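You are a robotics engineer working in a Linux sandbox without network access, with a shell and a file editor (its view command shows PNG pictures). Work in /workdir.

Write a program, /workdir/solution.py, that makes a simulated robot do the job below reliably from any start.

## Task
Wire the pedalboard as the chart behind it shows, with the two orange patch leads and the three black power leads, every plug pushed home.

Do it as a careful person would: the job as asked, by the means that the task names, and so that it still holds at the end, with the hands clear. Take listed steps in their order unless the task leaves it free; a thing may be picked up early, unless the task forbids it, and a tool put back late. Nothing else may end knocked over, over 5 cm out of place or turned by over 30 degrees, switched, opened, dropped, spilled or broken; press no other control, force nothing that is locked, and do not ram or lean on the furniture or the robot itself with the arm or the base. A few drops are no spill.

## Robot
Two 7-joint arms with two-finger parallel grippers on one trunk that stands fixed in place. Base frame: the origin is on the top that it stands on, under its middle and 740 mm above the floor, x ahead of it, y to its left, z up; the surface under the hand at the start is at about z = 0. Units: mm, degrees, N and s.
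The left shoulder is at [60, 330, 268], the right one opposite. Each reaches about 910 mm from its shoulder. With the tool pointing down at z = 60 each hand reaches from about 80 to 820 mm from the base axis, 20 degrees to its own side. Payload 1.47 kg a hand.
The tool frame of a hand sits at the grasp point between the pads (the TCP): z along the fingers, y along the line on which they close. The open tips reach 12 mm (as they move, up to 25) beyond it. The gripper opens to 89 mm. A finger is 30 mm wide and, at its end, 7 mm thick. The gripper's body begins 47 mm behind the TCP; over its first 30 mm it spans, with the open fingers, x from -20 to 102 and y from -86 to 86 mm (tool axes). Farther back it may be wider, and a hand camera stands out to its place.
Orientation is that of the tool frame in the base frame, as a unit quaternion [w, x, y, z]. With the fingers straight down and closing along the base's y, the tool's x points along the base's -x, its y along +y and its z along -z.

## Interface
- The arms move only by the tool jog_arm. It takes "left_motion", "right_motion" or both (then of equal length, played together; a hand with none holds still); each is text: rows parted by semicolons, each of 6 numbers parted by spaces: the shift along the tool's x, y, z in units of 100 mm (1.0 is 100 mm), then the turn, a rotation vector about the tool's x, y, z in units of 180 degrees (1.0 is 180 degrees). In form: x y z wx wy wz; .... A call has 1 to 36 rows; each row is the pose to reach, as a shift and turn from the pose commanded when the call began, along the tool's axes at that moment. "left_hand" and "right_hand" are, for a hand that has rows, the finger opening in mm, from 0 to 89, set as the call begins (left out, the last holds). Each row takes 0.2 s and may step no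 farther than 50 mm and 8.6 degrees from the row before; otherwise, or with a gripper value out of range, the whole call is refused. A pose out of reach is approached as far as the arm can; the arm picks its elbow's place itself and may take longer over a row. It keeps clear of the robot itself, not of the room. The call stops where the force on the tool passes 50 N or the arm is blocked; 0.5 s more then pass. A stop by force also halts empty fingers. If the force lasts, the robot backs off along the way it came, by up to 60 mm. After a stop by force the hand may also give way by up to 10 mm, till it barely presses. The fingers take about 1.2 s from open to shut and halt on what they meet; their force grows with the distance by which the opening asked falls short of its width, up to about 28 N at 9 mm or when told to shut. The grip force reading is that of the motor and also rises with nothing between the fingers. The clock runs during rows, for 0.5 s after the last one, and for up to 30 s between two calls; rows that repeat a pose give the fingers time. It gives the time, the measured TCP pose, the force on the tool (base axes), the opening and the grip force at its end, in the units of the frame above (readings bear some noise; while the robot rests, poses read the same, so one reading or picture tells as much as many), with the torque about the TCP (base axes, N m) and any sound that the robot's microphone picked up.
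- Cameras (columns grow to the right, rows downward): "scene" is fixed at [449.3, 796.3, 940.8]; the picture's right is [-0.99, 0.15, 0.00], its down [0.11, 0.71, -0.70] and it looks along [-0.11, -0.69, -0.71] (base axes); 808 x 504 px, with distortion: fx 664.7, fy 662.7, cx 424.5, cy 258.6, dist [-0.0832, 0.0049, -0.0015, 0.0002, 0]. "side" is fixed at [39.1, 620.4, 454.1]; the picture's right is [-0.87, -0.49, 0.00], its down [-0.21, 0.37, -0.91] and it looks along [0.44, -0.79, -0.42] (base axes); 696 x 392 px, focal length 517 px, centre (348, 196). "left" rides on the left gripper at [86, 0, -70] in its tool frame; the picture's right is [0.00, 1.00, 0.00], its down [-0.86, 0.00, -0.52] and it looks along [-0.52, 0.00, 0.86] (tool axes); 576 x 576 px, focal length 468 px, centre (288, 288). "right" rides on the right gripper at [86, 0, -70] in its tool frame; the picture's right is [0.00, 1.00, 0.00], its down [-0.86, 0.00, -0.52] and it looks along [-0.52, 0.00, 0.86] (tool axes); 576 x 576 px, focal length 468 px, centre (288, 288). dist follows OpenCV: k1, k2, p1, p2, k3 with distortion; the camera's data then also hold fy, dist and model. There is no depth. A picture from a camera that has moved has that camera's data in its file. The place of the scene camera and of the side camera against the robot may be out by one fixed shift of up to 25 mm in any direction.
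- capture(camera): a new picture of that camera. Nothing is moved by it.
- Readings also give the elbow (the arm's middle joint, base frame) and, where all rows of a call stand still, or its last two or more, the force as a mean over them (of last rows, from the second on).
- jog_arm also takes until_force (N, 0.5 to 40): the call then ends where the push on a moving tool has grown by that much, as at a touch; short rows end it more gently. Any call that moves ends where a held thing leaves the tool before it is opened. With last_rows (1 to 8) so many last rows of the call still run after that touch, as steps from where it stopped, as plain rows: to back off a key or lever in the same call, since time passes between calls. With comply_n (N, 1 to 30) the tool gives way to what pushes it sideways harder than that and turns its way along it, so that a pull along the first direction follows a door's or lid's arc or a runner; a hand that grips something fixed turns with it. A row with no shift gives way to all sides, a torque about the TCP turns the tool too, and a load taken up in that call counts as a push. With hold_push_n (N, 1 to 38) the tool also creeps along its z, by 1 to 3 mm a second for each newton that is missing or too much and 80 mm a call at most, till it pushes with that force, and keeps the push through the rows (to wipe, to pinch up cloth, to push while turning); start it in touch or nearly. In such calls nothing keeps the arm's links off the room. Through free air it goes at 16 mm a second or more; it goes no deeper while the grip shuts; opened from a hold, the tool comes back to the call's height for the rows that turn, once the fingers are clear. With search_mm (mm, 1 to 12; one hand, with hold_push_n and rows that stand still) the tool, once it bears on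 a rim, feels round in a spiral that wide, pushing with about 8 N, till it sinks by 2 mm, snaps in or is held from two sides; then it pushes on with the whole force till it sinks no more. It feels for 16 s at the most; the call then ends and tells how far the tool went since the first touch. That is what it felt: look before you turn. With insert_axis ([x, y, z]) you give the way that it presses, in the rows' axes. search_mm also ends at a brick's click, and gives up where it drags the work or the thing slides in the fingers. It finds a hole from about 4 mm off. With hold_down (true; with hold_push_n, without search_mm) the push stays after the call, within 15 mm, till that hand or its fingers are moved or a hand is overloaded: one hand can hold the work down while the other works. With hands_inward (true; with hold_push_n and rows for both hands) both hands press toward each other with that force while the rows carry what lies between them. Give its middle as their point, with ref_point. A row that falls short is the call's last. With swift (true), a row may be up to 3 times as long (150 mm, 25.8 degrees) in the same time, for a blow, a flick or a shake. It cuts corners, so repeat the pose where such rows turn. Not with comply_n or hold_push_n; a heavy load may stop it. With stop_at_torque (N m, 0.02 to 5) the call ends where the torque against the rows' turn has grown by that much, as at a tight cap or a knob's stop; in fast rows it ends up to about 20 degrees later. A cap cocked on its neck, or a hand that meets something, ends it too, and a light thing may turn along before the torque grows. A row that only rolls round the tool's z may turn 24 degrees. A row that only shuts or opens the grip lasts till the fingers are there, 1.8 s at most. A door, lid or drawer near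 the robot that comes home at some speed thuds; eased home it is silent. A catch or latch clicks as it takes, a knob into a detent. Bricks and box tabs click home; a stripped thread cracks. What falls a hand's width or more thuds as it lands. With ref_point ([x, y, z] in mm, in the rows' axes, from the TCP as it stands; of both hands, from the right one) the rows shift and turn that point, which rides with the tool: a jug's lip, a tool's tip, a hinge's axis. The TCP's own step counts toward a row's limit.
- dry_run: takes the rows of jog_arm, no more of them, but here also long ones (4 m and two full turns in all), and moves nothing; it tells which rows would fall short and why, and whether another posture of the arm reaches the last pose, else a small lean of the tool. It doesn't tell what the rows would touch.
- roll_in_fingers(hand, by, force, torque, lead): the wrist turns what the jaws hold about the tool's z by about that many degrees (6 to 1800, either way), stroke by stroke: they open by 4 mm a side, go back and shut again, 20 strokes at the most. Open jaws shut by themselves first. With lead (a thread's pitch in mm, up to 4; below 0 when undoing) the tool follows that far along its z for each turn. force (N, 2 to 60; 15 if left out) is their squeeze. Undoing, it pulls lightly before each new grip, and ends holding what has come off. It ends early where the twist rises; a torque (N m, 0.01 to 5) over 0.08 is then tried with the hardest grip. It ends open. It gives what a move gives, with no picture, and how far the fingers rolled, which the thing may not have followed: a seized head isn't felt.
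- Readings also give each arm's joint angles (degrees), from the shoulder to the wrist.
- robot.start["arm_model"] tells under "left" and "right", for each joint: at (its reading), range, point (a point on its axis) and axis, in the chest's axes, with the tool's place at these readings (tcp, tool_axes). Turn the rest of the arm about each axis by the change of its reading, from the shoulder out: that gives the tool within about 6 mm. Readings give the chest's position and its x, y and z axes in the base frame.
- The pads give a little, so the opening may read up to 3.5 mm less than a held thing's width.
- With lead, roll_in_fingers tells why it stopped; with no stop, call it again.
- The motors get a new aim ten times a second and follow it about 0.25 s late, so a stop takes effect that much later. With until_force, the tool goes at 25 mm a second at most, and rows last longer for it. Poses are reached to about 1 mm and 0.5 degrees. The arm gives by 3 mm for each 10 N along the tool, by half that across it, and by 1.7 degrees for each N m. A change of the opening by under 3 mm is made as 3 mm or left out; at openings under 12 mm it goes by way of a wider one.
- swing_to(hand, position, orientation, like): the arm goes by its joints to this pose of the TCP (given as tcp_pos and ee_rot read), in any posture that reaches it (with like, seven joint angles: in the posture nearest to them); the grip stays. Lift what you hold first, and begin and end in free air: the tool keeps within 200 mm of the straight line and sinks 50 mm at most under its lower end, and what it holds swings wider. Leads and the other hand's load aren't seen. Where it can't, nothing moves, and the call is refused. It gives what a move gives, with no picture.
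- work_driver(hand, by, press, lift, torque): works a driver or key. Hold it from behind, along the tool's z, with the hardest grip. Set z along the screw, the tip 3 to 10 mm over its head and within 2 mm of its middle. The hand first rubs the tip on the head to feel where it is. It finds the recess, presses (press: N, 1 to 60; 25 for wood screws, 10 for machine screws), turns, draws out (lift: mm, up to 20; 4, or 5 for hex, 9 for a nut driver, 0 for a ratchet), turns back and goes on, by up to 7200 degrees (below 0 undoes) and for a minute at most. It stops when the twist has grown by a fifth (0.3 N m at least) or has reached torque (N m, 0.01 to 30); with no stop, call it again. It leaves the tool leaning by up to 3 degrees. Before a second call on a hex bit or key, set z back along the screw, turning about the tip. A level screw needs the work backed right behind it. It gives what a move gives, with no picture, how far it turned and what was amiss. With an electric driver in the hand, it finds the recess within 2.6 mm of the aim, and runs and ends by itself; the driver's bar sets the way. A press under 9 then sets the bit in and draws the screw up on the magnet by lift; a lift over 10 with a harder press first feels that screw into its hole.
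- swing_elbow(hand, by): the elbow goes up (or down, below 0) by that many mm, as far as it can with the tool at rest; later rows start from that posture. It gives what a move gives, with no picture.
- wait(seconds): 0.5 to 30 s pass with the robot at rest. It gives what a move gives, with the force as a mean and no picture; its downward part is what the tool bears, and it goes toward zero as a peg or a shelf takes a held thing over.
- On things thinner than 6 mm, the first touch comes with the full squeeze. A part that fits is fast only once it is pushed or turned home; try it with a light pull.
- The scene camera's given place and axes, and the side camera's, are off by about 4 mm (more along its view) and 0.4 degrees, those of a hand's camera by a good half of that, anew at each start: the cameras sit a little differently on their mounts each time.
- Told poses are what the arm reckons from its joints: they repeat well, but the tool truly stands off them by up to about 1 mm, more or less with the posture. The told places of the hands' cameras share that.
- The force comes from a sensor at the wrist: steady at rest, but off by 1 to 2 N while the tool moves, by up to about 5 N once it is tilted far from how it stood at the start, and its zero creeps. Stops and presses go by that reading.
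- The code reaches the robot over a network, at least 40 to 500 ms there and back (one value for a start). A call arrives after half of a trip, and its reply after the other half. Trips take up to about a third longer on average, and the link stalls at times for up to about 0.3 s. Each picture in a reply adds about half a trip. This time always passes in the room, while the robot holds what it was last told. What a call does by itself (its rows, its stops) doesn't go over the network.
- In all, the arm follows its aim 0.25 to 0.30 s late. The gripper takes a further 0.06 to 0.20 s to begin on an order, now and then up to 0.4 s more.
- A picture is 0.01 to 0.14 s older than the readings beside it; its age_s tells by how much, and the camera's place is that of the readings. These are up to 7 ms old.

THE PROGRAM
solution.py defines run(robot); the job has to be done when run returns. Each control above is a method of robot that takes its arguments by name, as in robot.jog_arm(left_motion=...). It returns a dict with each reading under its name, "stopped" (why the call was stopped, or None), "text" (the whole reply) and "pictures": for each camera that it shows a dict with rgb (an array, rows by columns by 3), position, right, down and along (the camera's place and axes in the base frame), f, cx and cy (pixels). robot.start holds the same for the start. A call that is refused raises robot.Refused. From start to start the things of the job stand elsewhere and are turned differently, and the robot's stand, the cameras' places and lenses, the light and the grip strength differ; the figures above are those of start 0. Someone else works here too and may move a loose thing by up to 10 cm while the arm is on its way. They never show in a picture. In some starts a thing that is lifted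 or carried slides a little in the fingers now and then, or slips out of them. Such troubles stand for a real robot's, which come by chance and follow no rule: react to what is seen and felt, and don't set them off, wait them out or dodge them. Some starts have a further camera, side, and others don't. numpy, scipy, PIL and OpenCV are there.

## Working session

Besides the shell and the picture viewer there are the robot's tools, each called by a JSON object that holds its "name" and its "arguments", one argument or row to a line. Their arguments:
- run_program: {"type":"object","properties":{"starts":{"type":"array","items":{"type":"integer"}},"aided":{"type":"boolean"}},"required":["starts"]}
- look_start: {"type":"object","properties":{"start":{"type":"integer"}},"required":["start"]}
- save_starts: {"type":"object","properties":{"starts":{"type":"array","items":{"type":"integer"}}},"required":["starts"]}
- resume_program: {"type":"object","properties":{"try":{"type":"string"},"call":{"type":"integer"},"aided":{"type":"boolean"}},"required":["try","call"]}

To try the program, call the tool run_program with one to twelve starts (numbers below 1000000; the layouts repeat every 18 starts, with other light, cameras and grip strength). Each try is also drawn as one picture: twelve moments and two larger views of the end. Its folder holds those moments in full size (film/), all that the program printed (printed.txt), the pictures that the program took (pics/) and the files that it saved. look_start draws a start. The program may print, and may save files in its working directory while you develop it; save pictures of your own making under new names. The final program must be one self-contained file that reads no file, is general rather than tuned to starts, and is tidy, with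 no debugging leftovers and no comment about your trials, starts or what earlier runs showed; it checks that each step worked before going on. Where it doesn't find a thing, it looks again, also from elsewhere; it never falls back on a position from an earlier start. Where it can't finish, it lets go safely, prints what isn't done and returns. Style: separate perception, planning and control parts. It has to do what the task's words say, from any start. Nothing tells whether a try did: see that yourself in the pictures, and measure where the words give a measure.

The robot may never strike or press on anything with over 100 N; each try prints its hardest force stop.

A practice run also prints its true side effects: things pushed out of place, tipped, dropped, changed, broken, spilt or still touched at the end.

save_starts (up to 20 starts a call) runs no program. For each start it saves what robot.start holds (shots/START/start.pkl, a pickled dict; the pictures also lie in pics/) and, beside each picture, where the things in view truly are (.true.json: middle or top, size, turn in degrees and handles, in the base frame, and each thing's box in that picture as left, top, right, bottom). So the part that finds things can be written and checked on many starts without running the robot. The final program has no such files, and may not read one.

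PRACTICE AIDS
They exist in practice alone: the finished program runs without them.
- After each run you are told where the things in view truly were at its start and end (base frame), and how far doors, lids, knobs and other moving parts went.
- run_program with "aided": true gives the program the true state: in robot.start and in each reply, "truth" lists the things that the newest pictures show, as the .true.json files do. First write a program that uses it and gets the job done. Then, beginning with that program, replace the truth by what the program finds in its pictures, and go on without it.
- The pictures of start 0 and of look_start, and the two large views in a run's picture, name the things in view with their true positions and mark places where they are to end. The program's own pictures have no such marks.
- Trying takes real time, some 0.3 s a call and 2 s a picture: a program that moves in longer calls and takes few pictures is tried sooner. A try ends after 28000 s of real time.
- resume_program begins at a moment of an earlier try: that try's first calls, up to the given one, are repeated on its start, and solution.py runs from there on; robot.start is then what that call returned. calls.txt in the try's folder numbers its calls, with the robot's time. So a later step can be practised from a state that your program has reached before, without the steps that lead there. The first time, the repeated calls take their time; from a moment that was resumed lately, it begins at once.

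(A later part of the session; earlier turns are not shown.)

View /workdir/tmp_a.png

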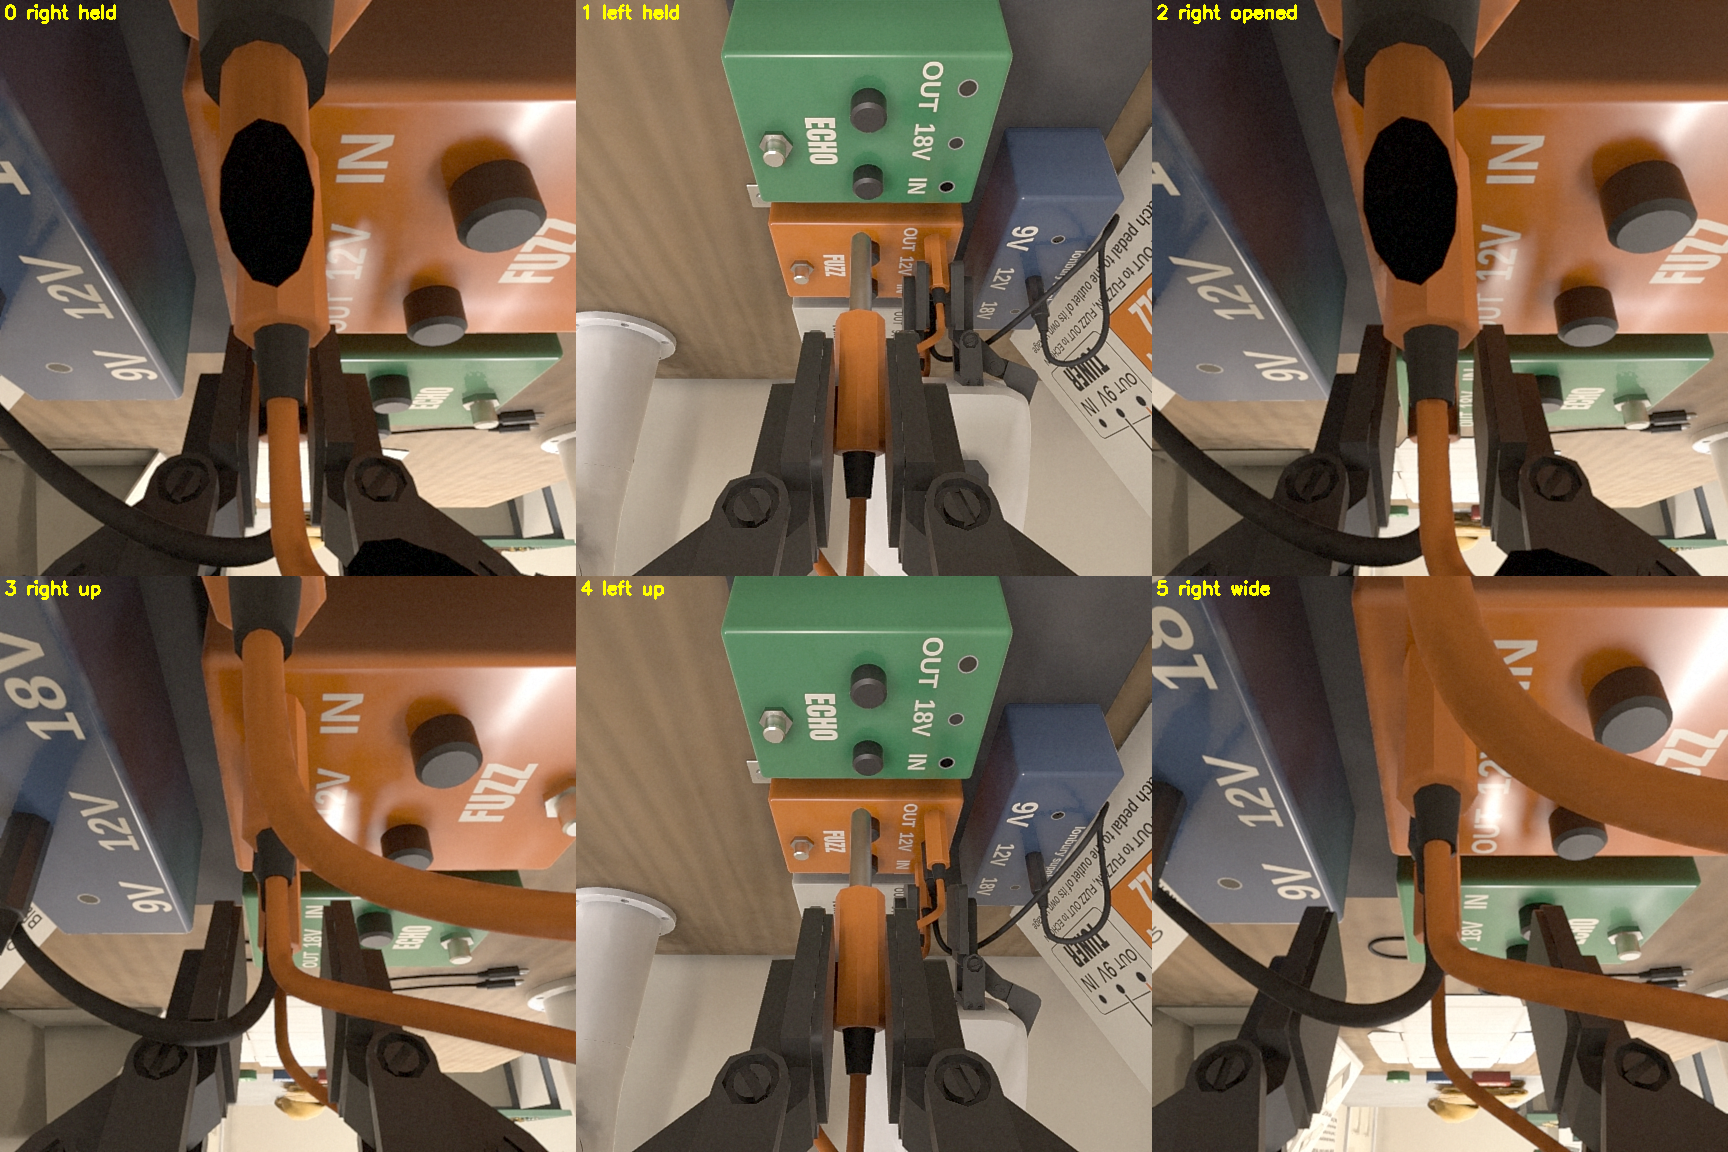

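```bash
cd /workdir; ls; wc -l src/*.py main.py; cat build.sh; cat sol_dev.py
```

```text
__pycache__
build.sh
crop.py
depth.py
dev.py
devlib.py
ed.py
exp.json
exp.py
exp_push.py
exp_step.py
fake.py
held_data.py
held_fit.py
held_len.py
held_test.py
layouts.py
level_dbg.py
lg.sh
main.py
mont.py
pics
runs
shots
sol_dev.py
solution.py
src
src_020
src_025
start0
t40.txt
take_test.py
tmp
tmp_a.png
tmp_b.png
twirl_test.py
   105 src/a_base.py
    66 src/b_facts.py
   171 src/bb_see.py
   331 src/bb_see2.py
   412 src/c_plan.py
   139 src/cc_poses.py
   147 src/d_control.py
   539 src/e_job.py
  1910 main.py
  3820 total
cd /workdir/src; cat a_base.py b_facts.py bb_see.py bb_see2.py c_plan.py cc_poses.py d_control.py e_job.py > ../main.py
import sys; sys.path.insert(0,'/workdir')
from dev import run
```

```bash
cd /workdir; cat src/e_job.py
```

```text
# ======================================================================================
# The job
# ======================================================================================

MOST_TROUBLES = 8


class Job:
    def __init__(self, robot):
        self.rig = Rig(robot)
        self.room = self.rig.room
        self.holds = {}
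        self.missed = []
        self.failed_takes = 0
        self.caught = set()
        self.attempts = dict.fromkeys(JACKS, 0)

    def say(self, text):
        print(f"{self.rig.readings['clock']:.0f} s: {text}")

    def look(self, side):
        return self.rig.look(side)

    # ---- Finding the board

    def park(self, side):
        if side in self.caught:
            self.draw_away(side)
        poses = rest_poses(side)
        if all(self.rig.pose(side).gap(pose)[0] > 10 for pose in poses):
            self.rig.travel(side, [[pose] for pose in poses], wrist=1)

    def look_from(self, side, poses):
        """A view from the best of the poses, as a list that is empty if the hand can't get there."""
        try:
            self.rig.travel(side, [[pose] for pose in poses])
        except NoWay:
            return []
        return [self.look(side)]

    def locate_board(self):
        views = [View.of(self.rig.robot.start["pictures"][side], side) for side in SIDES]
        self.room.board = find_board(views)
        for side in ("right", "left"):
            self.park(side)
            if self.room.board is None:
                views.append(self.look(side))
                self.room.board = find_board(views[-1:]) or find_board(views)
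        for x, y in ((320, -120), (320, 80), (220, -200), (380, -260)):
            if self.room.board is None:
                views += self.look_from("left", [viewpoint((x, y, 0), azimuth, 5, 470) for azimuth in (-90, -50, -130)])
                self.room.board = find_board(views[-1:]) or find_board(views)
        if self.room.board is None:
            raise Trouble("the pedalboard is not to be seen")
        return views

    def survey(self):
        """Finds the board and the wall, and how the cameras sit on the hands."""
        views = self.locate_board()
        middle = self.room.board.out((25, 0, 0))
        stands = [(0, 22, 230), (35, 8, 270), (-28, -5, 280), (60, 0, 300), (10, -12, 300), (0, 5, 340)]
        for side in ("left", "right"):
            found = []
            for turned, lean, distance in stands:
                if len(found) < 3:
                    azimuth = FACING[side] * (1 + turned / 90)
                    found += self.look_from(side, [viewpoint(middle, azimuth, lean, distance)])
            views += found
            self.park(side)
        self.room.board, self.rig.mounts, used = calibrate(views, self.room.board)
        if min(used.values()) < 2:
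            raise Trouble("the jacks don't show in enough pictures")
        wall_y = find_wall([view.corrected(self.rig.mounts[view.side]) for view in views], self.room.board)
        if wall_y is not None:
            self.room.wall_y = min(wall_y, self.room.wall_y + 15)
        self.say(f"the board is at {np.round(self.room.board.p, 1)}, the wall at y = {self.room.wall_y:.0f}")

    # ---- Picking a lead up

    def search_stands(self, kind):
        """(hand, place on the table) to look at, the likeliest first."""
        x, y, _ = self.room.board.p
        right = [("right", (x - 130, y - 285)), ("right", (x + 20, y - 285))]
        left = [("left", (x - 170, y + 300)), ("left", (x - 20, y + 300))]
        front = [("right", (x - 210, y - 110)), ("left", (x - 210, y + 90))]
        far = [("left", (x - 120, y + 520))]
        return right + front + left + far if kind is PATCH else left + front + far + right

    def pick(self, kind):
        for side, (x, y) in self.search_stands(kind):
            self.rig.grip(side, 89)
            target = np.array([max(x, 190), y, 0])
            poses = [viewpoint(target, azimuth, -12, 340, 17) for azimuth in (180, FACING[side], 0, -FACING[side])]
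            for view in self.look_from(side, poses):
                plugs = lying_plugs(view, kind, self.room)
                if self.pick_among(plugs, side) or self.pick_among([place for plug in plugs for place in cord_places(view, plug)], side):
                    return
            self.park(side)
        self.missed.clear()
        raise Trouble(f"no {kind.name} lead is to be seen where a hand can take it")

    def pick_among(self, plugs, looker):
        """Tries the best grasp of the plugs that a hand can get to. False if there is none."""
        rig = self.rig
        plugs = [plug for plug in plugs if sum(np.linalg.norm(plug.front - place) < 10 for place in self.missed) < 2]
        for side in (looker, OTHER[looker]):
            for plug, options in rank_grasps(rig.planner, plugs, side, rig.posture(side)):
                _, ways, descents = zip(*options)
                with contextlib.suppress(NoWay):
                    self.park(OTHER[side])
                    rig.grip(side, TABLE_OPENING)
                    self.pick_plug(side, plug, ways[rig.travel(side, descents, fine=True)])
                    return True
        return False

    def pick_plug(self, side, plug, way):
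        """Takes a plug, or a place on its cord, from a pose above it."""
        rig, kind = self.rig, plug.kind
        self.missed.append(plug.front)
        rig.glide([{side: [table_grasp(plug, *way).shifted(70 * UP)]}])
        view = self.look(side)
        if plug.down_cord:
            plug, width = refine_cord_place(view, plug), 2.5
        else:
            plug, width = refine_plug([view], plug, (3, 3, 0), (0.08, 0.08, 0), (2.5, 1.6, 1.0)), 2 * kind.radius - 0.6
        if plug.score < LYING_SCORE:
            raise Trouble(f"the lead is no longer at {np.round(plug.rear)}")
        grasp = table_grasp(plug, *way)
        rig.glide([{side: [grasp.shifted(45 * UP), grasp.shifted(14 * UP)]}])
        rig.jog({side: grasp}, until_force=5)
        if rig.pose(side).p[2] - grasp.p[2] > 4 or abs(rig.grip(side, 0) - width) > 1.8:
            rig.grip(side, TABLE_OPENING)
            rig.jog({side: grasp.shifted(70 * UP)})
            raise Trouble(f"the fingers did not get hold of the lead at {np.round(plug.rear)}")
        self.holds[side] = Hold(plug.seen_from(rig.pose(side)), upright=False)
        self.say(f"the {side} hand has taken up the {kind.name} lead")
        rig.jog({side: grasp.shifted(70 * UP)})

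    # ---- Getting both plugs upright

    def check_holds(self):
        for side, hold in list(self.holds.items()):
            if self.rig.opening(side) < 1.2:
                del self.holds[side]
                raise Trouble(f"the plug has slipped out of the {side} hand")
            if hold.upright and self.rig.opening(side) < 9:
                hold.upright = False
                raise Trouble(f"the plug has slid off its body in the {side} hand")

    def examine(self, side):
        """Looks how a hand's upright plug sits now. Returns whether it still counts as upright."""
        hold = self.holds[side]
        hold.plug = held_plug(self.look(side), self.rig.pose(side), hold.plug)
        hold.upright = hold.sits_well()
        return hold.upright

    def hang(self, side):
        """Lifts a lead till its other plug hangs free, and brings that to the hand-over place."""
        rig, hold = self.rig, self.holds[side]
        pose = rig.pose(side)
        if np.linalg.norm(hold.hang_place(pose) - HAND_OVER) < 30 and rig.posture(side)[6] > -120:
            return
        rise = 150 - hold.hang_place(pose)[2]
        if rise > 10:
            across = (HAND_OVER - pose.p) * (1, 1, 0)
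            rig.glide([{side: [Pose(pose.p + (rise - less) * UP + share * across + (ahead, 0, 0), pose.R)]}
                       for less in (0, 50, 100, 180) for share, ahead in ((0, 0), (0, 80), (0.3, 0), (0.3, 80), (0.6, 0), (0.6, 80))], step=15)
            self.check_holds()
        floor = min(rig.pose(side).p[2], HAND_OVER[2] + hold.plug.kind.cord - hold.plug.down_cord - 80) - 30
        ahead = max(rig.pose(side).p[0] + 20, self.room.board.p[0], 350)
        goals = [[hold.dangling(side, HAND_OVER, lean, turned)]
                 for turned in (0, 25, -25) for lean in ((10, 18) if hold.upright else (15, 30))]
        try:
            rig.travel(side, goals, keep=lambda p, R: (p[:, 2] > floor) & (p[:, 0] < ahead) & (R[:, 2, 2] < -0.4))
        except NoWay:
            rig.travel(side, goals, keep=lambda p, R: p[:, 2] > floor - 80)
        self.check_holds()

    def still_view(self, side):
        """A view once the hanging plug has stopped swinging."""
        for seconds in (8, 6, 8, 10, 15, 20):
            self.rig.wait(seconds)
            self.check_holds()
            first, second, third = (self.look(side) for _ in range(3))
            if not (moved(first, second) or moved(first, third)):
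                break
        return third

    def find_hanging(self, side):
        rig, holder = self.rig, OTHER[side]
        kind, near = self.holds[holder].plug.kind, self.holds[holder].hang_place(rig.pose(holder))
        views = []
        self.room.hanging = (near - 60 * UP, near + 280 * UP)
        try:
            for stands, reach in ((((30, 115), (-26, 115), (0, 100)), 45), (((45, 190), (-12, 190), (15, 170)), 90)):
                for turned, back in stands:
                    azimuths = [FACING[side] * (1 + (turned + more) / 90) for more in (0, 10, -10)]
                    rig.travel(side, [[Pose.placing(GRASP_POINT, near - back * heading(azimuth) + (back - 55) * UP, leaning(azimuth, lean))]
                                      for lean in (25, 10) for azimuth in azimuths], wrist=1)
                    views.append(self.still_view(side) if len(views) % 3 == 0 else self.look(side))
                plug = hanging_plug(views[-3:], kind, near, reach)
                if plug.score > HANGING_SCORE:
                    return plug, views[-3:]
        finally:
            self.room.hanging = None
        raise Trouble("the hanging plug is not to be seen")

    def twirl(self, side, angles):
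        """Turns a hanging lead about the vertical by the first of the angles that its hand can follow."""
        pose = self.rig.pose(side)
        pivot = self.holds[side].hang_place(pose)
        with contextlib.suppress(NoWay):
            self.rig.glide([{side: [pose.turned(pivot, UP, share * angle) for share in (0.5, 1)]} for angle in angles])

    def take_hanging(self, side):
        """Takes the hanging plug upright, from a side on which its cord is not in the way."""
        rig, holder, facing = self.rig, OTHER[side], FACING[side]
        rig.grip(side, 60)
        plug, views = self.find_hanging(side)
        if hindrance(plug.axis, facing):
            costs = {angle: hindrance(1.5 * plug.axis, facing - angle) + abs(angle) / 2000 for angle in range(-120, 121, 15)}
            self.twirl(holder, sorted(costs, key=costs.get))
            plug, views = self.find_hanging(side)
        turns = sorted((0, 15, -15, 30, -30, 50, -50), key=lambda turned: hindrance(plug.axis, facing + turned) + abs(turned) / 1000)
        grasps = [upright_grasp(plug, facing + turned) for turned in turns]
        grasp, way_in = grasps[rig.glide([{side: [grasp.shifted(-55 * way_in), grasp]} for grasp, way_in in grasps], step=14)]
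        rig.settle(side, grasp)
        again = confirmed(plug, views, self.look(side)) or confirmed(plug, views, self.still_view(side))
        if not (again and self.shut_on(side, again) and self.examine(side)):
            rig.grip(side, 60)
            self.holds.pop(side, None)
            rig.jog({side: grasp.shifted(-70 * way_in)})
            self.failed_takes += 1
            if self.failed_takes % 2 == 0:
                self.twirl(holder, (40, -40))
            raise Trouble("the fingers missed the hanging plug")
        self.failed_takes = 0
        self.say(f"the {side} hand has a plug upright")

    def shut_on(self, side, plug):
        """Shuts the fingers on a plug that stands or hangs between them. Returns whether they hold it."""
        if abs(self.rig.grip(side, 0) - 2 * plug.kind.radius) > 2.5:
            return False
        held = plug.seen_from(self.rig.pose(side))
        self.holds[side] = Hold(Plug(held.kind, held.front * (1, 0, 1), unit(held.axis * (1, 0, 1))), upright=True)
        return True

    def side_by_side(self, height, apart=140):
        """Poses with both plugs level with each other, so far above the hand-over place."""
        return {side: hold.carrying(side, HAND_OVER + height * UP - apart / 2 * heading(FACING[side]), GRASP_LEAN)
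                for side, hold in self.holds.items()}

    def come_level(self):
        """Brings both plugs side by side: together, or else one hand after the other with the cord slack."""
        rig = self.rig
        stands = [self.side_by_side(height, apart) for height, apart in ((120, 140), (150, 160), (60, 140))]
        try:
            rig.glide([{side: [pose] for side, pose in stand.items()} for stand in stands])
        except NoWay:
            for side in sorted(SIDES, key=lambda side: rig.pose(side).p[2]):
                rig.travel(side, [[stand[side]] for stand in stands], keep=self.leash(side, rig.pose(OTHER[side]).p))
        self.check_holds()

    def leash(self, side, anchor):
        """A test of tool poses: the cord to an anchor is not pulled taut, and the hand stays high."""
        now = self.rig.pose(side).p
        length = max(np.linalg.norm(now - anchor) + 5, self.holds[side].plug.kind.cord - 40)
        return lambda p, R: (np.linalg.norm(p - anchor, axis=1) < length) & (p[:, 2] > min(now[2], 280) - 30)

    def let_hang(self, side):
        """Lowers this hand's plug till it all but hangs from the other hand, and lets it go."""
        rig, holder, hold = self.rig, OTHER[side], self.holds[side]
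        self.come_level()
        back = -heading(FACING[side])
        rig.glide([{holder: [self.holds[holder].dangling(holder, HAND_OVER, 10)],
                    side: [hold.carrying(side, HAND_OVER + 25 * back + (slack + hold.plug.down_cord) * UP, lean)]}
                   for slack in (25, 60) for lean in ((GRASP_LEAN,) if hold.upright else (55, 45, 35))])
        self.check_holds()
        rig.grip(side, 60)
        del self.holds[side]
        pose = rig.pose(side)
        rig.glide([{side: [pose.shifted(far * back + up * UP)]} for far, up in ((70, 40), (55, 70), (40, 40))])

    # ---- Plugging in

    def jack_place(self, jack):
        return self.room.board.out(JACKS[jack])

    def carry_to_board(self, link):
        """Brings the first plug over the board, with the second waiting beside it and higher up."""
        rig, first, second = self.rig, link.first, OTHER[link.first]
        self.come_level()
        if not all([self.examine(side) for side in SIDES]):
            raise Trouble("a plug has shifted in the fingers")
        place = self.jack_place(link.jack(first))
        over = place + self.room.board.R @ slide_starts(link.jack(first), self.room.standing)[0] / 2
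        rig.glide([{side: [self.holds[side].standing(side, point * (1, 1, 0) + 240 * UP), self.holds[side].standing(side, point)]
                    for side, point in ((first, over + 125 * UP), (second, waiting))}
                   for waiting in waiting_places(place, second, link.kind)])
        self.check_holds()

    def slide_up(self, side, place, offset, thorough):
        """Brings the held plug's point down beside a jack and along the top to just over it."""
        rig, hold = self.rig, self.holds[side]
        start = hold.standing(side, place + offset + (2 if thorough else 4) * UP)
        height = max(rig.pose(side).p[2] - start.p[2], 90)
        rig.glide([{side: [start.shifted(up * UP), start.shifted(22 * UP)]} for up in (max(height, 120), height, 50)], step=20)
        self.check_holds()
        if rig.jog({side: start}, until_force=6):
            rig.jog({side: rig.pose(side).shifted(3 * UP)})
        if offset.any():
            low = rig.pose(side).p[2] - start.p[2]
            for shift in ([-offset - 9 * unit(offset)] if thorough else []) + [-offset]:
                rig.jog({side: start.shifted(shift + max(low, 0) * UP)}, until_force=6)

    def depth(self, side, place):
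        """How far the held plug's point is below the mouth of a jack."""
        return place[2] - self.holds[side].plug.carried_by(self.rig.pose(side)).point[2]

    def press_in(self, side, place, idle, most):
        """Pushes the held plug down step by step, then eases off.

        The arm bends sideways under the load, so each step steers back to the line, which in turn gives
        way to the jack. Ends just past the snap, or at more force than a plug that is so far in should need.
        """
        rig, kind = self.rig, self.holds[side].plug.kind
        line = rig.pose(side)

        def step(rise):
            aside = (rig.force(side) - idle) * (1, 1, 0)
            line.p = line.p * (1, 1, 0) + 0.12 * aside + (rig.pose(side).p[2] + rise) * UP
            return rig.jog({side: line.shifted(0.3 * aside)}, step=2.5)

        for _ in range(32):
            force, depth = rig.force(side)[2] - idle[2], self.depth(side, place)
            blocked = force > min(most, np.interp(depth, *kind.push)) or depth > kind.pin + GRASP_BEHIND[kind] - FINGER_DROP
            if "snap" in rig.sounds or blocked or step(-4 if depth < kind.pin - 14 else -2.5):
                break
        for _ in range(2):
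            if "snap" in rig.sounds and rig.force(side)[2] - idle[2] < 24:
                step(-2.5)
        for _ in range(4):
            force = rig.force(side) - idle
            if np.linalg.norm(force) > 5:
                step(np.clip(0.5 * force[2], -4, 7))

    def push_home(self, side, place, most):
        """Lowers the held plug into the jack under it and pushes. Returns whether it snapped home."""
        rig, hold = self.rig, self.holds[side]
        idle, others = rig.force(side), rig.sounds - {"snap"}
        rig.sounds = set(others)
        rig.jog({side: hold.standing(side, place - 7 * UP)}, step=2, until_force=5)
        self.press_in(side, place, idle, most)
        for reach in (5, 8):
            if "snap" not in rig.sounds and self.depth(side, place) < 4.5:
                rig.jog({side: rig.pose(side).shifted(5 * UP)})
                rig.jog({side: hold.standing(side, place + 2 * UP)}, until_force=5)
                rig.feel(side, hold.plug.axis, reach)
                self.press_in(side, place, idle, most)
        snapped = "snap" in rig.sounds
        if snapped and np.linalg.norm((hold.plug.carried_by(rig.pose(side)).front - place)[:2]) < 14:
            return True
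        rig.jog({side: rig.pose(side).shifted((hold.plug.kind.pin + 35) * UP)}, step=8)
        if snapped:
            rig.sounds = others
        return False

    def plug_in(self, side, jack):
        """Plugs the held plug in, lets it go and draws the hand away."""
        rig, hold, place = self.rig, self.holds[side], self.jack_place(jack)
        offsets = slide_starts(jack, self.room.standing)
        for first in (True, False, False):
            if not (self.examine(side) or first):
                break
            attempt = self.attempts[jack]
            self.slide_up(side, place, self.room.board.R @ offsets[attempt % len(offsets)], thorough=attempt > 0)
            if self.push_home(side, place, most=min(26 + 5 * attempt, 36)):
                rig.grip(side, 2 * hold.plug.kind.radius + 7)
                del self.holds[side]
                self.room.standing[jack] = hold.plug.kind
                self.say(f"{jack} is plugged")
                return self.draw_away(side)
            self.attempts[jack] += 1
        hold.upright = False
        raise Trouble(f"the plug did not snap into {jack}")

    def draw_away(self, side):
        """Draws an open hand up from the board. Where a cord holds it back, it slackens that and tries another way."""
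        rig, back = self.rig, -heading(FACING[side])
        start, opening = rig.pose(side), np.clip(rig.opening(side), 19, 24)
        self.caught.add(side)
        for far, wider in ((30, 0), (-15, 0), (50, 0), (0, 18), (-25, 18), (50, 18), (10, -12)):
            above = start.shifted(far * back + 48 * UP)
            rig.grip(side, opening + wider)
            if not rig.jog({side: above}, until_force=6):
                try:
                    with contextlib.suppress(NoWay):
                        rig.glide([{side: [above.shifted(share * far * back + up * UP)]}
                                   for up in (150, 110, 70) for share in (2, 1, 0)], until_force=6)
                    return self.caught.remove(side)
                except Trouble:
                    rig.jog({side: above}, until_force=6)
            rig.jog({side: start.shifted(12 * back + 22 * UP)}, until_force=6)
        raise Trouble(f"a cord holds the {side} hand back")

    def stand_by(self, side, jack):
        """Takes the held plug up and aside, so that the other hand can get to the lead's plug in a jack."""
        rig, hold = self.rig, self.holds[side]
        goals = [hold.standing(side, point) for point in waiting_places(self.jack_place(jack), side, hold.plug.kind)]
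        raised = rig.pose(side).shifted(max(0, goals[0].p[2] - rig.pose(side).p[2]) * UP)
        with contextlib.suppress(NoWay):
            rig.glide([{side: [raised, goal]} for goal in goals], until_force=8)

    def pull_out(self, side, jack):
        """Takes a standing plug upright and pulls it out of its jack."""
        rig, kind = self.rig, self.room.standing[jack]
        plug = Plug(kind, self.jack_place(jack), -UP)
        grasp, way_in = upright_grasp(plug, FACING[side])
        grasp = grasp.shifted(-3 * UP)
        if side in self.caught:
            self.draw_away(side)
        rig.grip(side, 2 * kind.radius + 7)
        del self.room.standing[jack]
        try:
            before = grasp.shifted(45 * UP - 30 * way_in)
            rig.travel(side, [[before.shifted(110 * UP - far * way_in), before, grasp] for far in (40, 10)], fine=True, wrist=1)
            rig.glide([{side: [before]}])
            rig.jog({side: grasp}, until_force=8)
            if rig.pose(side).gap(grasp)[0] > 3 or not self.shut_on(side, plug):
                rig.grip(side, 2 * kind.radius + 7)
                self.draw_away(side)
                raise Trouble(f"the fingers did not get hold of the plug in {jack}")
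        except Trouble:
            self.room.standing[jack] = kind
            raise
        others = set(rig.sounds)
        rig.jog({side: grasp.shifted((kind.pin + 45) * UP)}, step=4)
        rig.sounds = others
        self.check_holds()

    # ---- The whole

    def next_step(self, link):
        """Does what brings a link nearer to done, going by what the hands hold and what is plugged."""
        self.check_holds()
        plugged = [side for side in SIDES if link.jack(side) in self.room.standing]
        awry = [side for side, hold in self.holds.items() if not hold.upright]
        if plugged:
            side = OTHER[plugged[0]]
            if side in self.holds and not awry:
                self.plug_in(side, link.jack(side))
            else:
                if side in self.holds:
                    self.stand_by(side, link.jack(plugged[0]))
                self.pull_out(plugged[0], link.jack(plugged[0]))
        elif not self.holds:
            for side in SIDES:
                self.park(side)
            self.pick(link.kind)
        elif len(self.holds) == 1:
            side, = self.holds
            self.hang(side)
            self.take_hanging(OTHER[side])
        elif awry:
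            self.let_hang(awry[0])
        else:
            self.carry_to_board(link)
            self.plug_in(link.first, link.jack(link.first))

    def is_done(self, link):
        return link.left in self.room.standing and link.right in self.room.standing

    def inspect(self):
        """Looks at the board from all round, and strikes off the plugs whose jacks are seen to be empty."""
        self.rig.sounds.discard("pop")
        for side in SIDES:
            self.park(side)
            self.rig.grip(side, 89)
        middle = self.room.board.out((25, 0, 0))
        for side in SIDES:
            for turned, lean in ((0, 0), (50, 10), (-30, 0)):
                azimuth = FACING[side] * (1 + turned / 90)
                for view in self.look_from(side, [viewpoint(middle, azimuth, lean, far) for far in (290, 340)]):
                    for jack in empty_jacks(view, self.room.board, self.room.standing):
                        self.say(f"{jack} is empty")
                        del self.room.standing[jack]
            self.park(side)

    def wire(self, link):
        """Works on a link till it is done or has gone wrong too often."""
        troubles = 0
        while not self.is_done(link) and troubles < MOST_TROUBLES:
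            try:
                self.next_step(link)
            except Trouble as trouble:
                self.say(trouble)
                troubles += 1
        self.let_go()

    def let_go(self):
        """Sets down what the hands still hold, on the open table or as low as they can get, and opens them."""
        rig = self.rig
        if len(self.holds) == 2:
            with contextlib.suppress(Trouble):
                self.let_hang("right")
        for side, hold in list(self.holds.items()):
            pose, out = rig.pose(side), -heading(FACING[side])
            spots = [(210, 0, 0) + far * out for far in (130, 60)] + [pose.p * (1, 1, 0)]
            with contextlib.suppress(Trouble):
                rig.glide([{side: [Pose(spot + z * UP, pose.R) for z in (max(pose.p[2] - 100, low), low)]}
                           for low in (45, 80, 130, 200, 280) for spot in spots], until_force=6)
            rig.grip(side, 2 * hold.plug.kind.radius + 10)
            del self.holds[side]
            with contextlib.suppress(Trouble):
                self.draw_away(side)
                self.park(side)

    def run(self):
        self.survey()
        for link in 2 * CHART:
            self.wire(link)
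            if "pop" in self.rig.sounds:
                self.inspect()
        for side in SIDES:
            self.park(side)


def run(robot):
    job = Job(robot)
    try:
        job.run()
    except Trouble as trouble:
        job.say(trouble)
        with contextlib.suppress(Trouble):
            job.let_go()
    for link in CHART:
        if not job.is_done(link):
            print(f"not done: the {link.kind.name} lead from {link.right} to {link.left}")
```

```bash
cd /workdir; sh build.sh; cp main.py solution.py; cat src/a_base.py src/b_facts.py src/bb_see.py
```

```text
"""Wires a pedalboard with two patch leads and three power leads.

The plugs lie flat but go in from above. So each lead is lifted by one plug, which lets the other
plug hang point down; the free hand takes that one upright, the hands change roles, and with an
upright plug in each hand the lead is carried to the board and pushed home plug by plug.

Parts: facts about the things, geometry, perception, planning, control, and the job itself.
Units are mm, degrees and N; places are in the base frame unless said otherwise.
"""
import contextlib
import itertools
import math
from dataclasses import dataclass, replace

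import cv2
import numpy as np
from scipy import ndimage
from scipy.optimize import least_squares
from scipy.spatial import KDTree
from scipy.spatial.transform import Rotation

# ======================================================================================
# Geometry
# ======================================================================================

UP = np.array([0.0, 0.0, 1.0])


def unit(v):
    v = np.asarray(v, float)
    return v / np.linalg.norm(v, axis=-1, keepdims=True)


def heading(azimuth):
    """The level direction that lies so many degrees to the left of straight ahead."""
    return np.array([math.cos(math.radians(azimuth)), math.sin(math.radians(azimuth)), 0.0])


def azimuth_of(v):
    return math.degrees(math.atan2(v[1], v[0]))


def angle_between(a, b):
    return math.degrees(math.acos(np.clip(unit(a) @ unit(b), -1, 1)))


def turn(axis, degrees):
    return Rotation.from_rotvec(unit(axis) * math.radians(degrees)).as_matrix()


def turn_onto(a, b):
    """The least turn that takes direction a to direction b."""
    return Rotation.align_vectors([unit(b)], [unit(a)])[0].as_matrix()


@dataclass
class Pose:
    p: np.ndarray
    R: np.ndarray

    def out(self, local):
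        return np.asarray(local, float) @ self.R.T + self.p

    def into(self, point):
        return (np.asarray(point, float) - self.p) @ self.R

    def shifted(self, by):
        return Pose(self.p + by, self.R)

    def turned(self, pivot, axis, degrees):
        R = turn(axis, degrees)
        return Pose(pivot + R @ (self.p - pivot), R @ self.R)

    def towards(self, other, share):
        spin = Rotation.from_matrix(other.R @ self.R.T).as_rotvec()
        return Pose(self.p + share * (other.p - self.p), Rotation.from_rotvec(share * spin).as_matrix() @ self.R)

    def gap(self, other):
        """How far another pose is away: (mm, degrees)."""
        return (float(np.linalg.norm(other.p - self.p)),
                math.degrees(Rotation.from_matrix(other.R @ self.R.T).magnitude()))

    @staticmethod
    def placing(local, point, R):
        """The pose of orientation R that has its own point `local` at `point`."""
        return Pose(np.asarray(point, float) - R @ np.asarray(local, float), R)


def leaning(azimuth, lean):
    """Tool axes with the fingers down and leaning towards an azimuth, the camera on the side behind."""
    h = heading(azimuth)
    s, c = math.sin(math.radians(lean)), math.cos(math.radians(lean))
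    z, x = h * s - UP * c, -h * c - UP * s
    return np.column_stack([x, np.cross(z, x), z])


CAMERA_IN_TOOL = np.array([86.0, 0.0, -70.0])


def viewpoint(target, azimuth, lean, distance, off_axis=20.0):
    """A tool pose whose camera has the target in view, so many degrees off the line of the fingers."""
    R = leaning(azimuth, lean)
    sight = R @ (-math.sin(math.radians(off_axis)), 0, math.cos(math.radians(off_axis)))
    return Pose.placing(CAMERA_IN_TOOL, np.asarray(target, float) - distance * sight, R)

# ======================================================================================
# Facts about the things
# ======================================================================================

@dataclass(frozen=True)
class Kind:
    """A kind of lead. From its point a plug has a pin, a body and a strain relief.

    `push` gives depths of the point in a jack and the most force to use there: a plug that is pressed
    hard on the rim tilts in the fingers.
    """
    name: str
    pin: float
    pin_radius: float
    body: float
    radius: float
    bevel: float
    relief: float
    cord: float
    push: tuple

    @property
    def length(self):
        return self.pin + self.body + self.relief


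PATCH = Kind("orange patch", pin=28.5, pin_radius=3.1, body=38.0, radius=7.0, bevel=1.3, relief=9.5, cord=255.0,
             push=((4.4, 4.5, 16), (-9, 12, 40)))
POWER = Kind("black power", pin=9.5, pin_radius=2.75, body=29.0, radius=6.0, bevel=0.6, relief=9.5, cord=330.0,
             push=((3, 4, 5.5), (11, 24, 40)))

# The board's frame lies in the middle jack of the middle pedal: x towards the chart, y to the left.
JACKS = {
    "TUNER IN": (0, -138, 0), "TUNER 9V": (0, -108, 0), "TUNER OUT": (0, -78, 0),
    "FUZZ IN": (0, -30, 0), "FUZZ 12V": (0, 0, 0), "FUZZ OUT": (0, 30, 0),
    "ECHO IN": (0, 78, 0), "ECHO 18V": (0, 108, 0), "ECHO OUT": (0, 138, 0),
    "supply 18V": (69, -45, 10), "supply 12V": (69, 0, 10), "supply 9V": (69, 45, 10),
}


@dataclass(frozen=True)
class Link:
    """A connection of the chart: each hand's jack, and the hand that plugs in first."""
    kind: Kind
    left: str
    right: str
    first: str

    def jack(self, side):
        return self.left if side == "left" else self.right


# In this order no tall plug ever stands on the side that a hand leans in from.
CHART = [
    Link(PATCH, left="FUZZ IN", right="TUNER OUT", first="right"),
    Link(POWER, left="FUZZ 12V", right="supply 12V", first="right"),
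    Link(PATCH, left="ECHO IN", right="FUZZ OUT", first="right"),
    Link(POWER, left="supply 9V", right="TUNER 9V", first="left"),
    Link(POWER, left="ECHO 18V", right="supply 18V", first="right"),
]

JACK_POINTS = np.array(list(JACKS.values()), float)
JACK_HEIGHT = 64.3
BOARD_BOXES = [((-118, -162, -65), (110, 162, -50)), ((-102, -153, -65), (14, 153, 0)),
               ((36, -76, -65), (92, 76, 10)), ((-96, -140, -65), (-33, 140, 17))]

# ======================================================================================
# Perception
# ======================================================================================

class View:
    """A hand camera's picture. The camera's axes are the picture's right, its down and the line of sight."""

    def __init__(self, rgb, camera, focal, centre, side):
        self.rgb, self.camera, self.focal, self.centre, self.side = rgb, camera, focal, centre, side

    @staticmethod
    def of(picture, side):
        axes = Rotation.from_matrix(np.column_stack([picture["right"], picture["down"], picture["along"]]))
        camera = Pose(np.array(picture["position"], float), axes.as_matrix())
        centre = np.array([picture["cx"], picture["cy"]]) - 0.5
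        return View(np.asarray(picture["rgb"], np.float32), camera, picture["f"], centre, side)

    def corrected(self, mount):
        """This view with the camera shifted (mm) and turned (degrees) in its own axes."""
        camera = Pose(self.camera.out(mount[:3]), self.camera.R @ Rotation.from_rotvec(mount[3:], degrees=True).as_matrix())
        return View(self.rgb, camera, self.focal, self.centre, self.side)

    def pixels(self, points):
        local = self.camera.into(points)
        return self.centre + self.focal * local[..., :2] / np.maximum(local[..., 2:], 1e-3)

    def shows(self, points, border=2):
        pixels = self.pixels(points)
        return ((pixels >= border) & (pixels <= np.array(self.rgb.shape[1::-1]) - 1 - border)).all(-1)

    def clear_of_fingers(self, points):
        """Whether the points lie in a part of the picture that the hand's wide open fingers leave free."""
        across, down = np.moveaxis((self.pixels(points) - self.centre) / self.focal, -1, 0)
        return (down < 0.1) | (np.abs(across) < 0.33)

    def sample(self, points, image=None):
        """The picture's colours, or another image's values, where the points lie."""
        image = self.rgb if image is None else image
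        pixels = np.clip(self.pixels(points), -1e4, 1e4).astype(np.float32)
        flat = pixels.reshape(-1, 2)
        rows = np.resize(flat, (math.ceil(len(flat) / 1000), 1000, 2))
        values = cv2.remap(image, rows, None, cv2.INTER_LINEAR, borderMode=cv2.BORDER_REPLICATE)
        return values.reshape(-1, *image.shape[2:])[:len(flat)].reshape(pixels.shape[:-1] + image.shape[2:])


def level_grid(x_range, y_range, z, pitch):
    x, y = np.meshgrid(np.arange(*x_range, pitch), np.arange(*y_range, pitch), indexing="ij")
    return np.stack([x, y, np.full_like(x, z, dtype=float)], -1)


def brightness(rgb):
    return np.log(rgb.mean(-1) + 8)


# ---- The board

def board_frame(x, y, z, yaw):
    return Pose(np.array([x, y, z], float), turn(UP, yaw))


def jack_spots(view):
    """Places at the height of the jacks where the picture shows a dark dot of a jack's size."""
    grid = level_grid((80, 700), (-560, 400), JACK_HEIGHT, 0.8)
    light = ndimage.gaussian_filter(view.sample(grid).max(-1), 0.8)
    light = np.log(light + 8)
    angles = np.radians(np.arange(0, 360, 30))
    rim = np.array([ndimage.shift(light, (5.3 * math.cos(a), 5.3 * math.sin(a)), order=1, mode="nearest") for a in angles])
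    contrast = (np.sort(rim, 0)[1] - ndimage.gaussian_filter(light, 1.2)) * view.shows(grid, 8)
    peaks = (contrast == ndimage.maximum_filter(contrast, 11)) & (contrast > 0.12)
    return grid[peaks][np.argsort(-contrast[peaks])[:250]]


def has_pedal_colours(views, board):
    """Whether the pedals and the supply, as far as they show, have the colours that the chart gives them."""
    tests = [((-62, -108), lambda r, g, b: b > 0.6 * r and r < 1.5 * g and g > 50),
             ((-62, 0), lambda r, g, b: r > 1.45 * g and g > b),
             ((-62, 108), lambda r, g, b: g > 1.05 * r and g > b),
             ((65, 0), lambda r, g, b: b > 0.95 * r and b > 0.95 * g)]
    votes = []
    for (x, y), test in tests:
        patch = board.out(level_grid((x - 15, x + 15), (y - 38, y + 38), 0, 4).reshape(-1, 3))
        seen = [test(*np.median(view.sample(patch), 0)) for view in views if view.shows(patch).mean() > 0.9]
        if seen:
            votes.append(any(seen))
    return len(votes) >= 2 and all(votes)


def find_board(views):
    """The board's rough pose from the pattern of its jacks, or None."""
    spots = np.vstack([jack_spots(view) for view in views])[:, :2]
    if len(spots) < 6:
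        return None
    tree = KDTree(spots)
    options = []
    for yaw in np.arange(-30, 30.1, 1.5):
        pattern = (JACK_POINTS @ turn(UP, yaw).T)[:, :2]
        origins = (spots[:, None] - pattern).reshape(-1, 2)
        misses = tree.query(origins[:, None] + pattern, distance_upper_bound=5)[0]
        votes = np.maximum(0, 1 - (misses / 5) ** 2).sum(1)
        options += [(votes[k], *origins[k], yaw) for k in np.argsort(-votes)[:6]]
    for votes, x, y, yaw in sorted(options, reverse=True)[:40]:
        board = board_frame(x, y, JACK_HEIGHT, yaw)
        if votes >= 6 and has_pedal_colours(views, board):
            return board
    return None


def jack_centre(view, near, reach):
    """The middle of an empty jack within reach of a place, from the edge of its dark hole; or None."""
    if not view.shows(near, 14):
        return None
    angles = np.radians(np.arange(0, 360, 15))
    spokes = np.stack([np.cos(angles), np.sin(angles), 0 * angles], -1)
    light = ndimage.gaussian_filter(view.rgb.max(-1), 0.6)
    trials = near + level_grid((-reach, reach + 0.1), (-reach, reach + 0.1), 0, 0.5).reshape(-1, 1, 3)
    step = np.log(view.sample(trials + 4.1 * spokes, light) + 8) - np.log(view.sample(trials + 2.2 * spokes, light) + 8)
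    score = np.percentile(step, 25, axis=1) + step.mean(1)
    if np.percentile(step[np.argmax(score)], 25) < 0.12:
        return None
    centre = trials[np.argmax(score), 0]
    radii = np.arange(1.8, 4.6, 0.1)
    for _ in range(2):
        profile = view.sample(centre + radii[:, None, None] * spokes, light)
        half = (profile[:4].mean(0) + profile[-12:].max(0)) / 2
        edge = radii[0] + 0.1 * (np.cumsum(profile > half, 0) == 0).sum(0)
        shift = np.linalg.lstsq(np.column_stack([spokes[:, :2], np.ones(len(edge))]), edge, rcond=None)[0]
        centre = centre + (shift[0], shift[1], 0)
    return centre if np.std(edge - spokes[:, :2] @ shift[:2]) < 0.35 else None


def empty_jacks(view, board, standing):
    """Those of the jacks with a plug on record that show their hole. A patch plug's collar looks like one."""
    collars = [board.out(JACKS[jack]) + kind.body * UP for jack, kind in standing.items() if kind is PATCH]
    places = {jack: board.out(JACKS[jack]) for jack in standing}
    return [jack for jack, place in places.items() if jack_centre(view, place, 1.5) is not None
            and all(rod_distance(collar, place, view.camera.p) > 9 for collar in collars)]


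def calibrate(views, board):
    """Fits the board's pose, and how each hand camera sits on its mount, to the jacks in the views.

    Returns the board, the mounts, and for each side the number of views that took part.
    """
    def unpack(values):
        return board_frame(*values[:4]), {"left": values[4:10], "right": values[10:16]}

    values = np.concatenate([board.p, [azimuth_of(board.R[:, 0])], np.zeros(12)])
    for reach in (8, 3):
        board, mounts = unpack(values)
        sightings = []
        for view in views:
            fitted = view.corrected(mounts[view.side])
            found = [(local, jack_centre(fitted, board.out(local), reach)) for local in JACK_POINTS]
            found = [(local, fitted.pixels(centre)) for local, centre in found if centre is not None]
            if len(found) >= 4:
                sightings.append((view, *map(np.array, zip(*found))))

        def misses(values):
            board, mounts = unpack(values)
            sags = values[16:].reshape(-1, 6)
            rows = [[(values[2] - JACK_HEIGHT) / 0.7], values[4:16] / np.tile([2, 2, 4, 0.25, 0.25, 0.25], 2),
                    (sags / [0.4, 0.4, 0.4, 0.06, 0.06, 0.06]).ravel()]
            for (view, local, pixels), sag in zip(sightings, sags):
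                rows.append((view.corrected(mounts[view.side] + sag).pixels(board.out(local)) - pixels).ravel() / 0.15)
            return np.concatenate(rows)

        values = np.concatenate([values[:16], np.zeros(6 * len(sightings))])
        values = least_squares(misses, values, loss="soft_l1", f_scale=2, max_nfev=40).x
    used = {side: sum(view.side == side for view, _, _ in sightings) for side in SIDES}
    return (*unpack(values), used)
```

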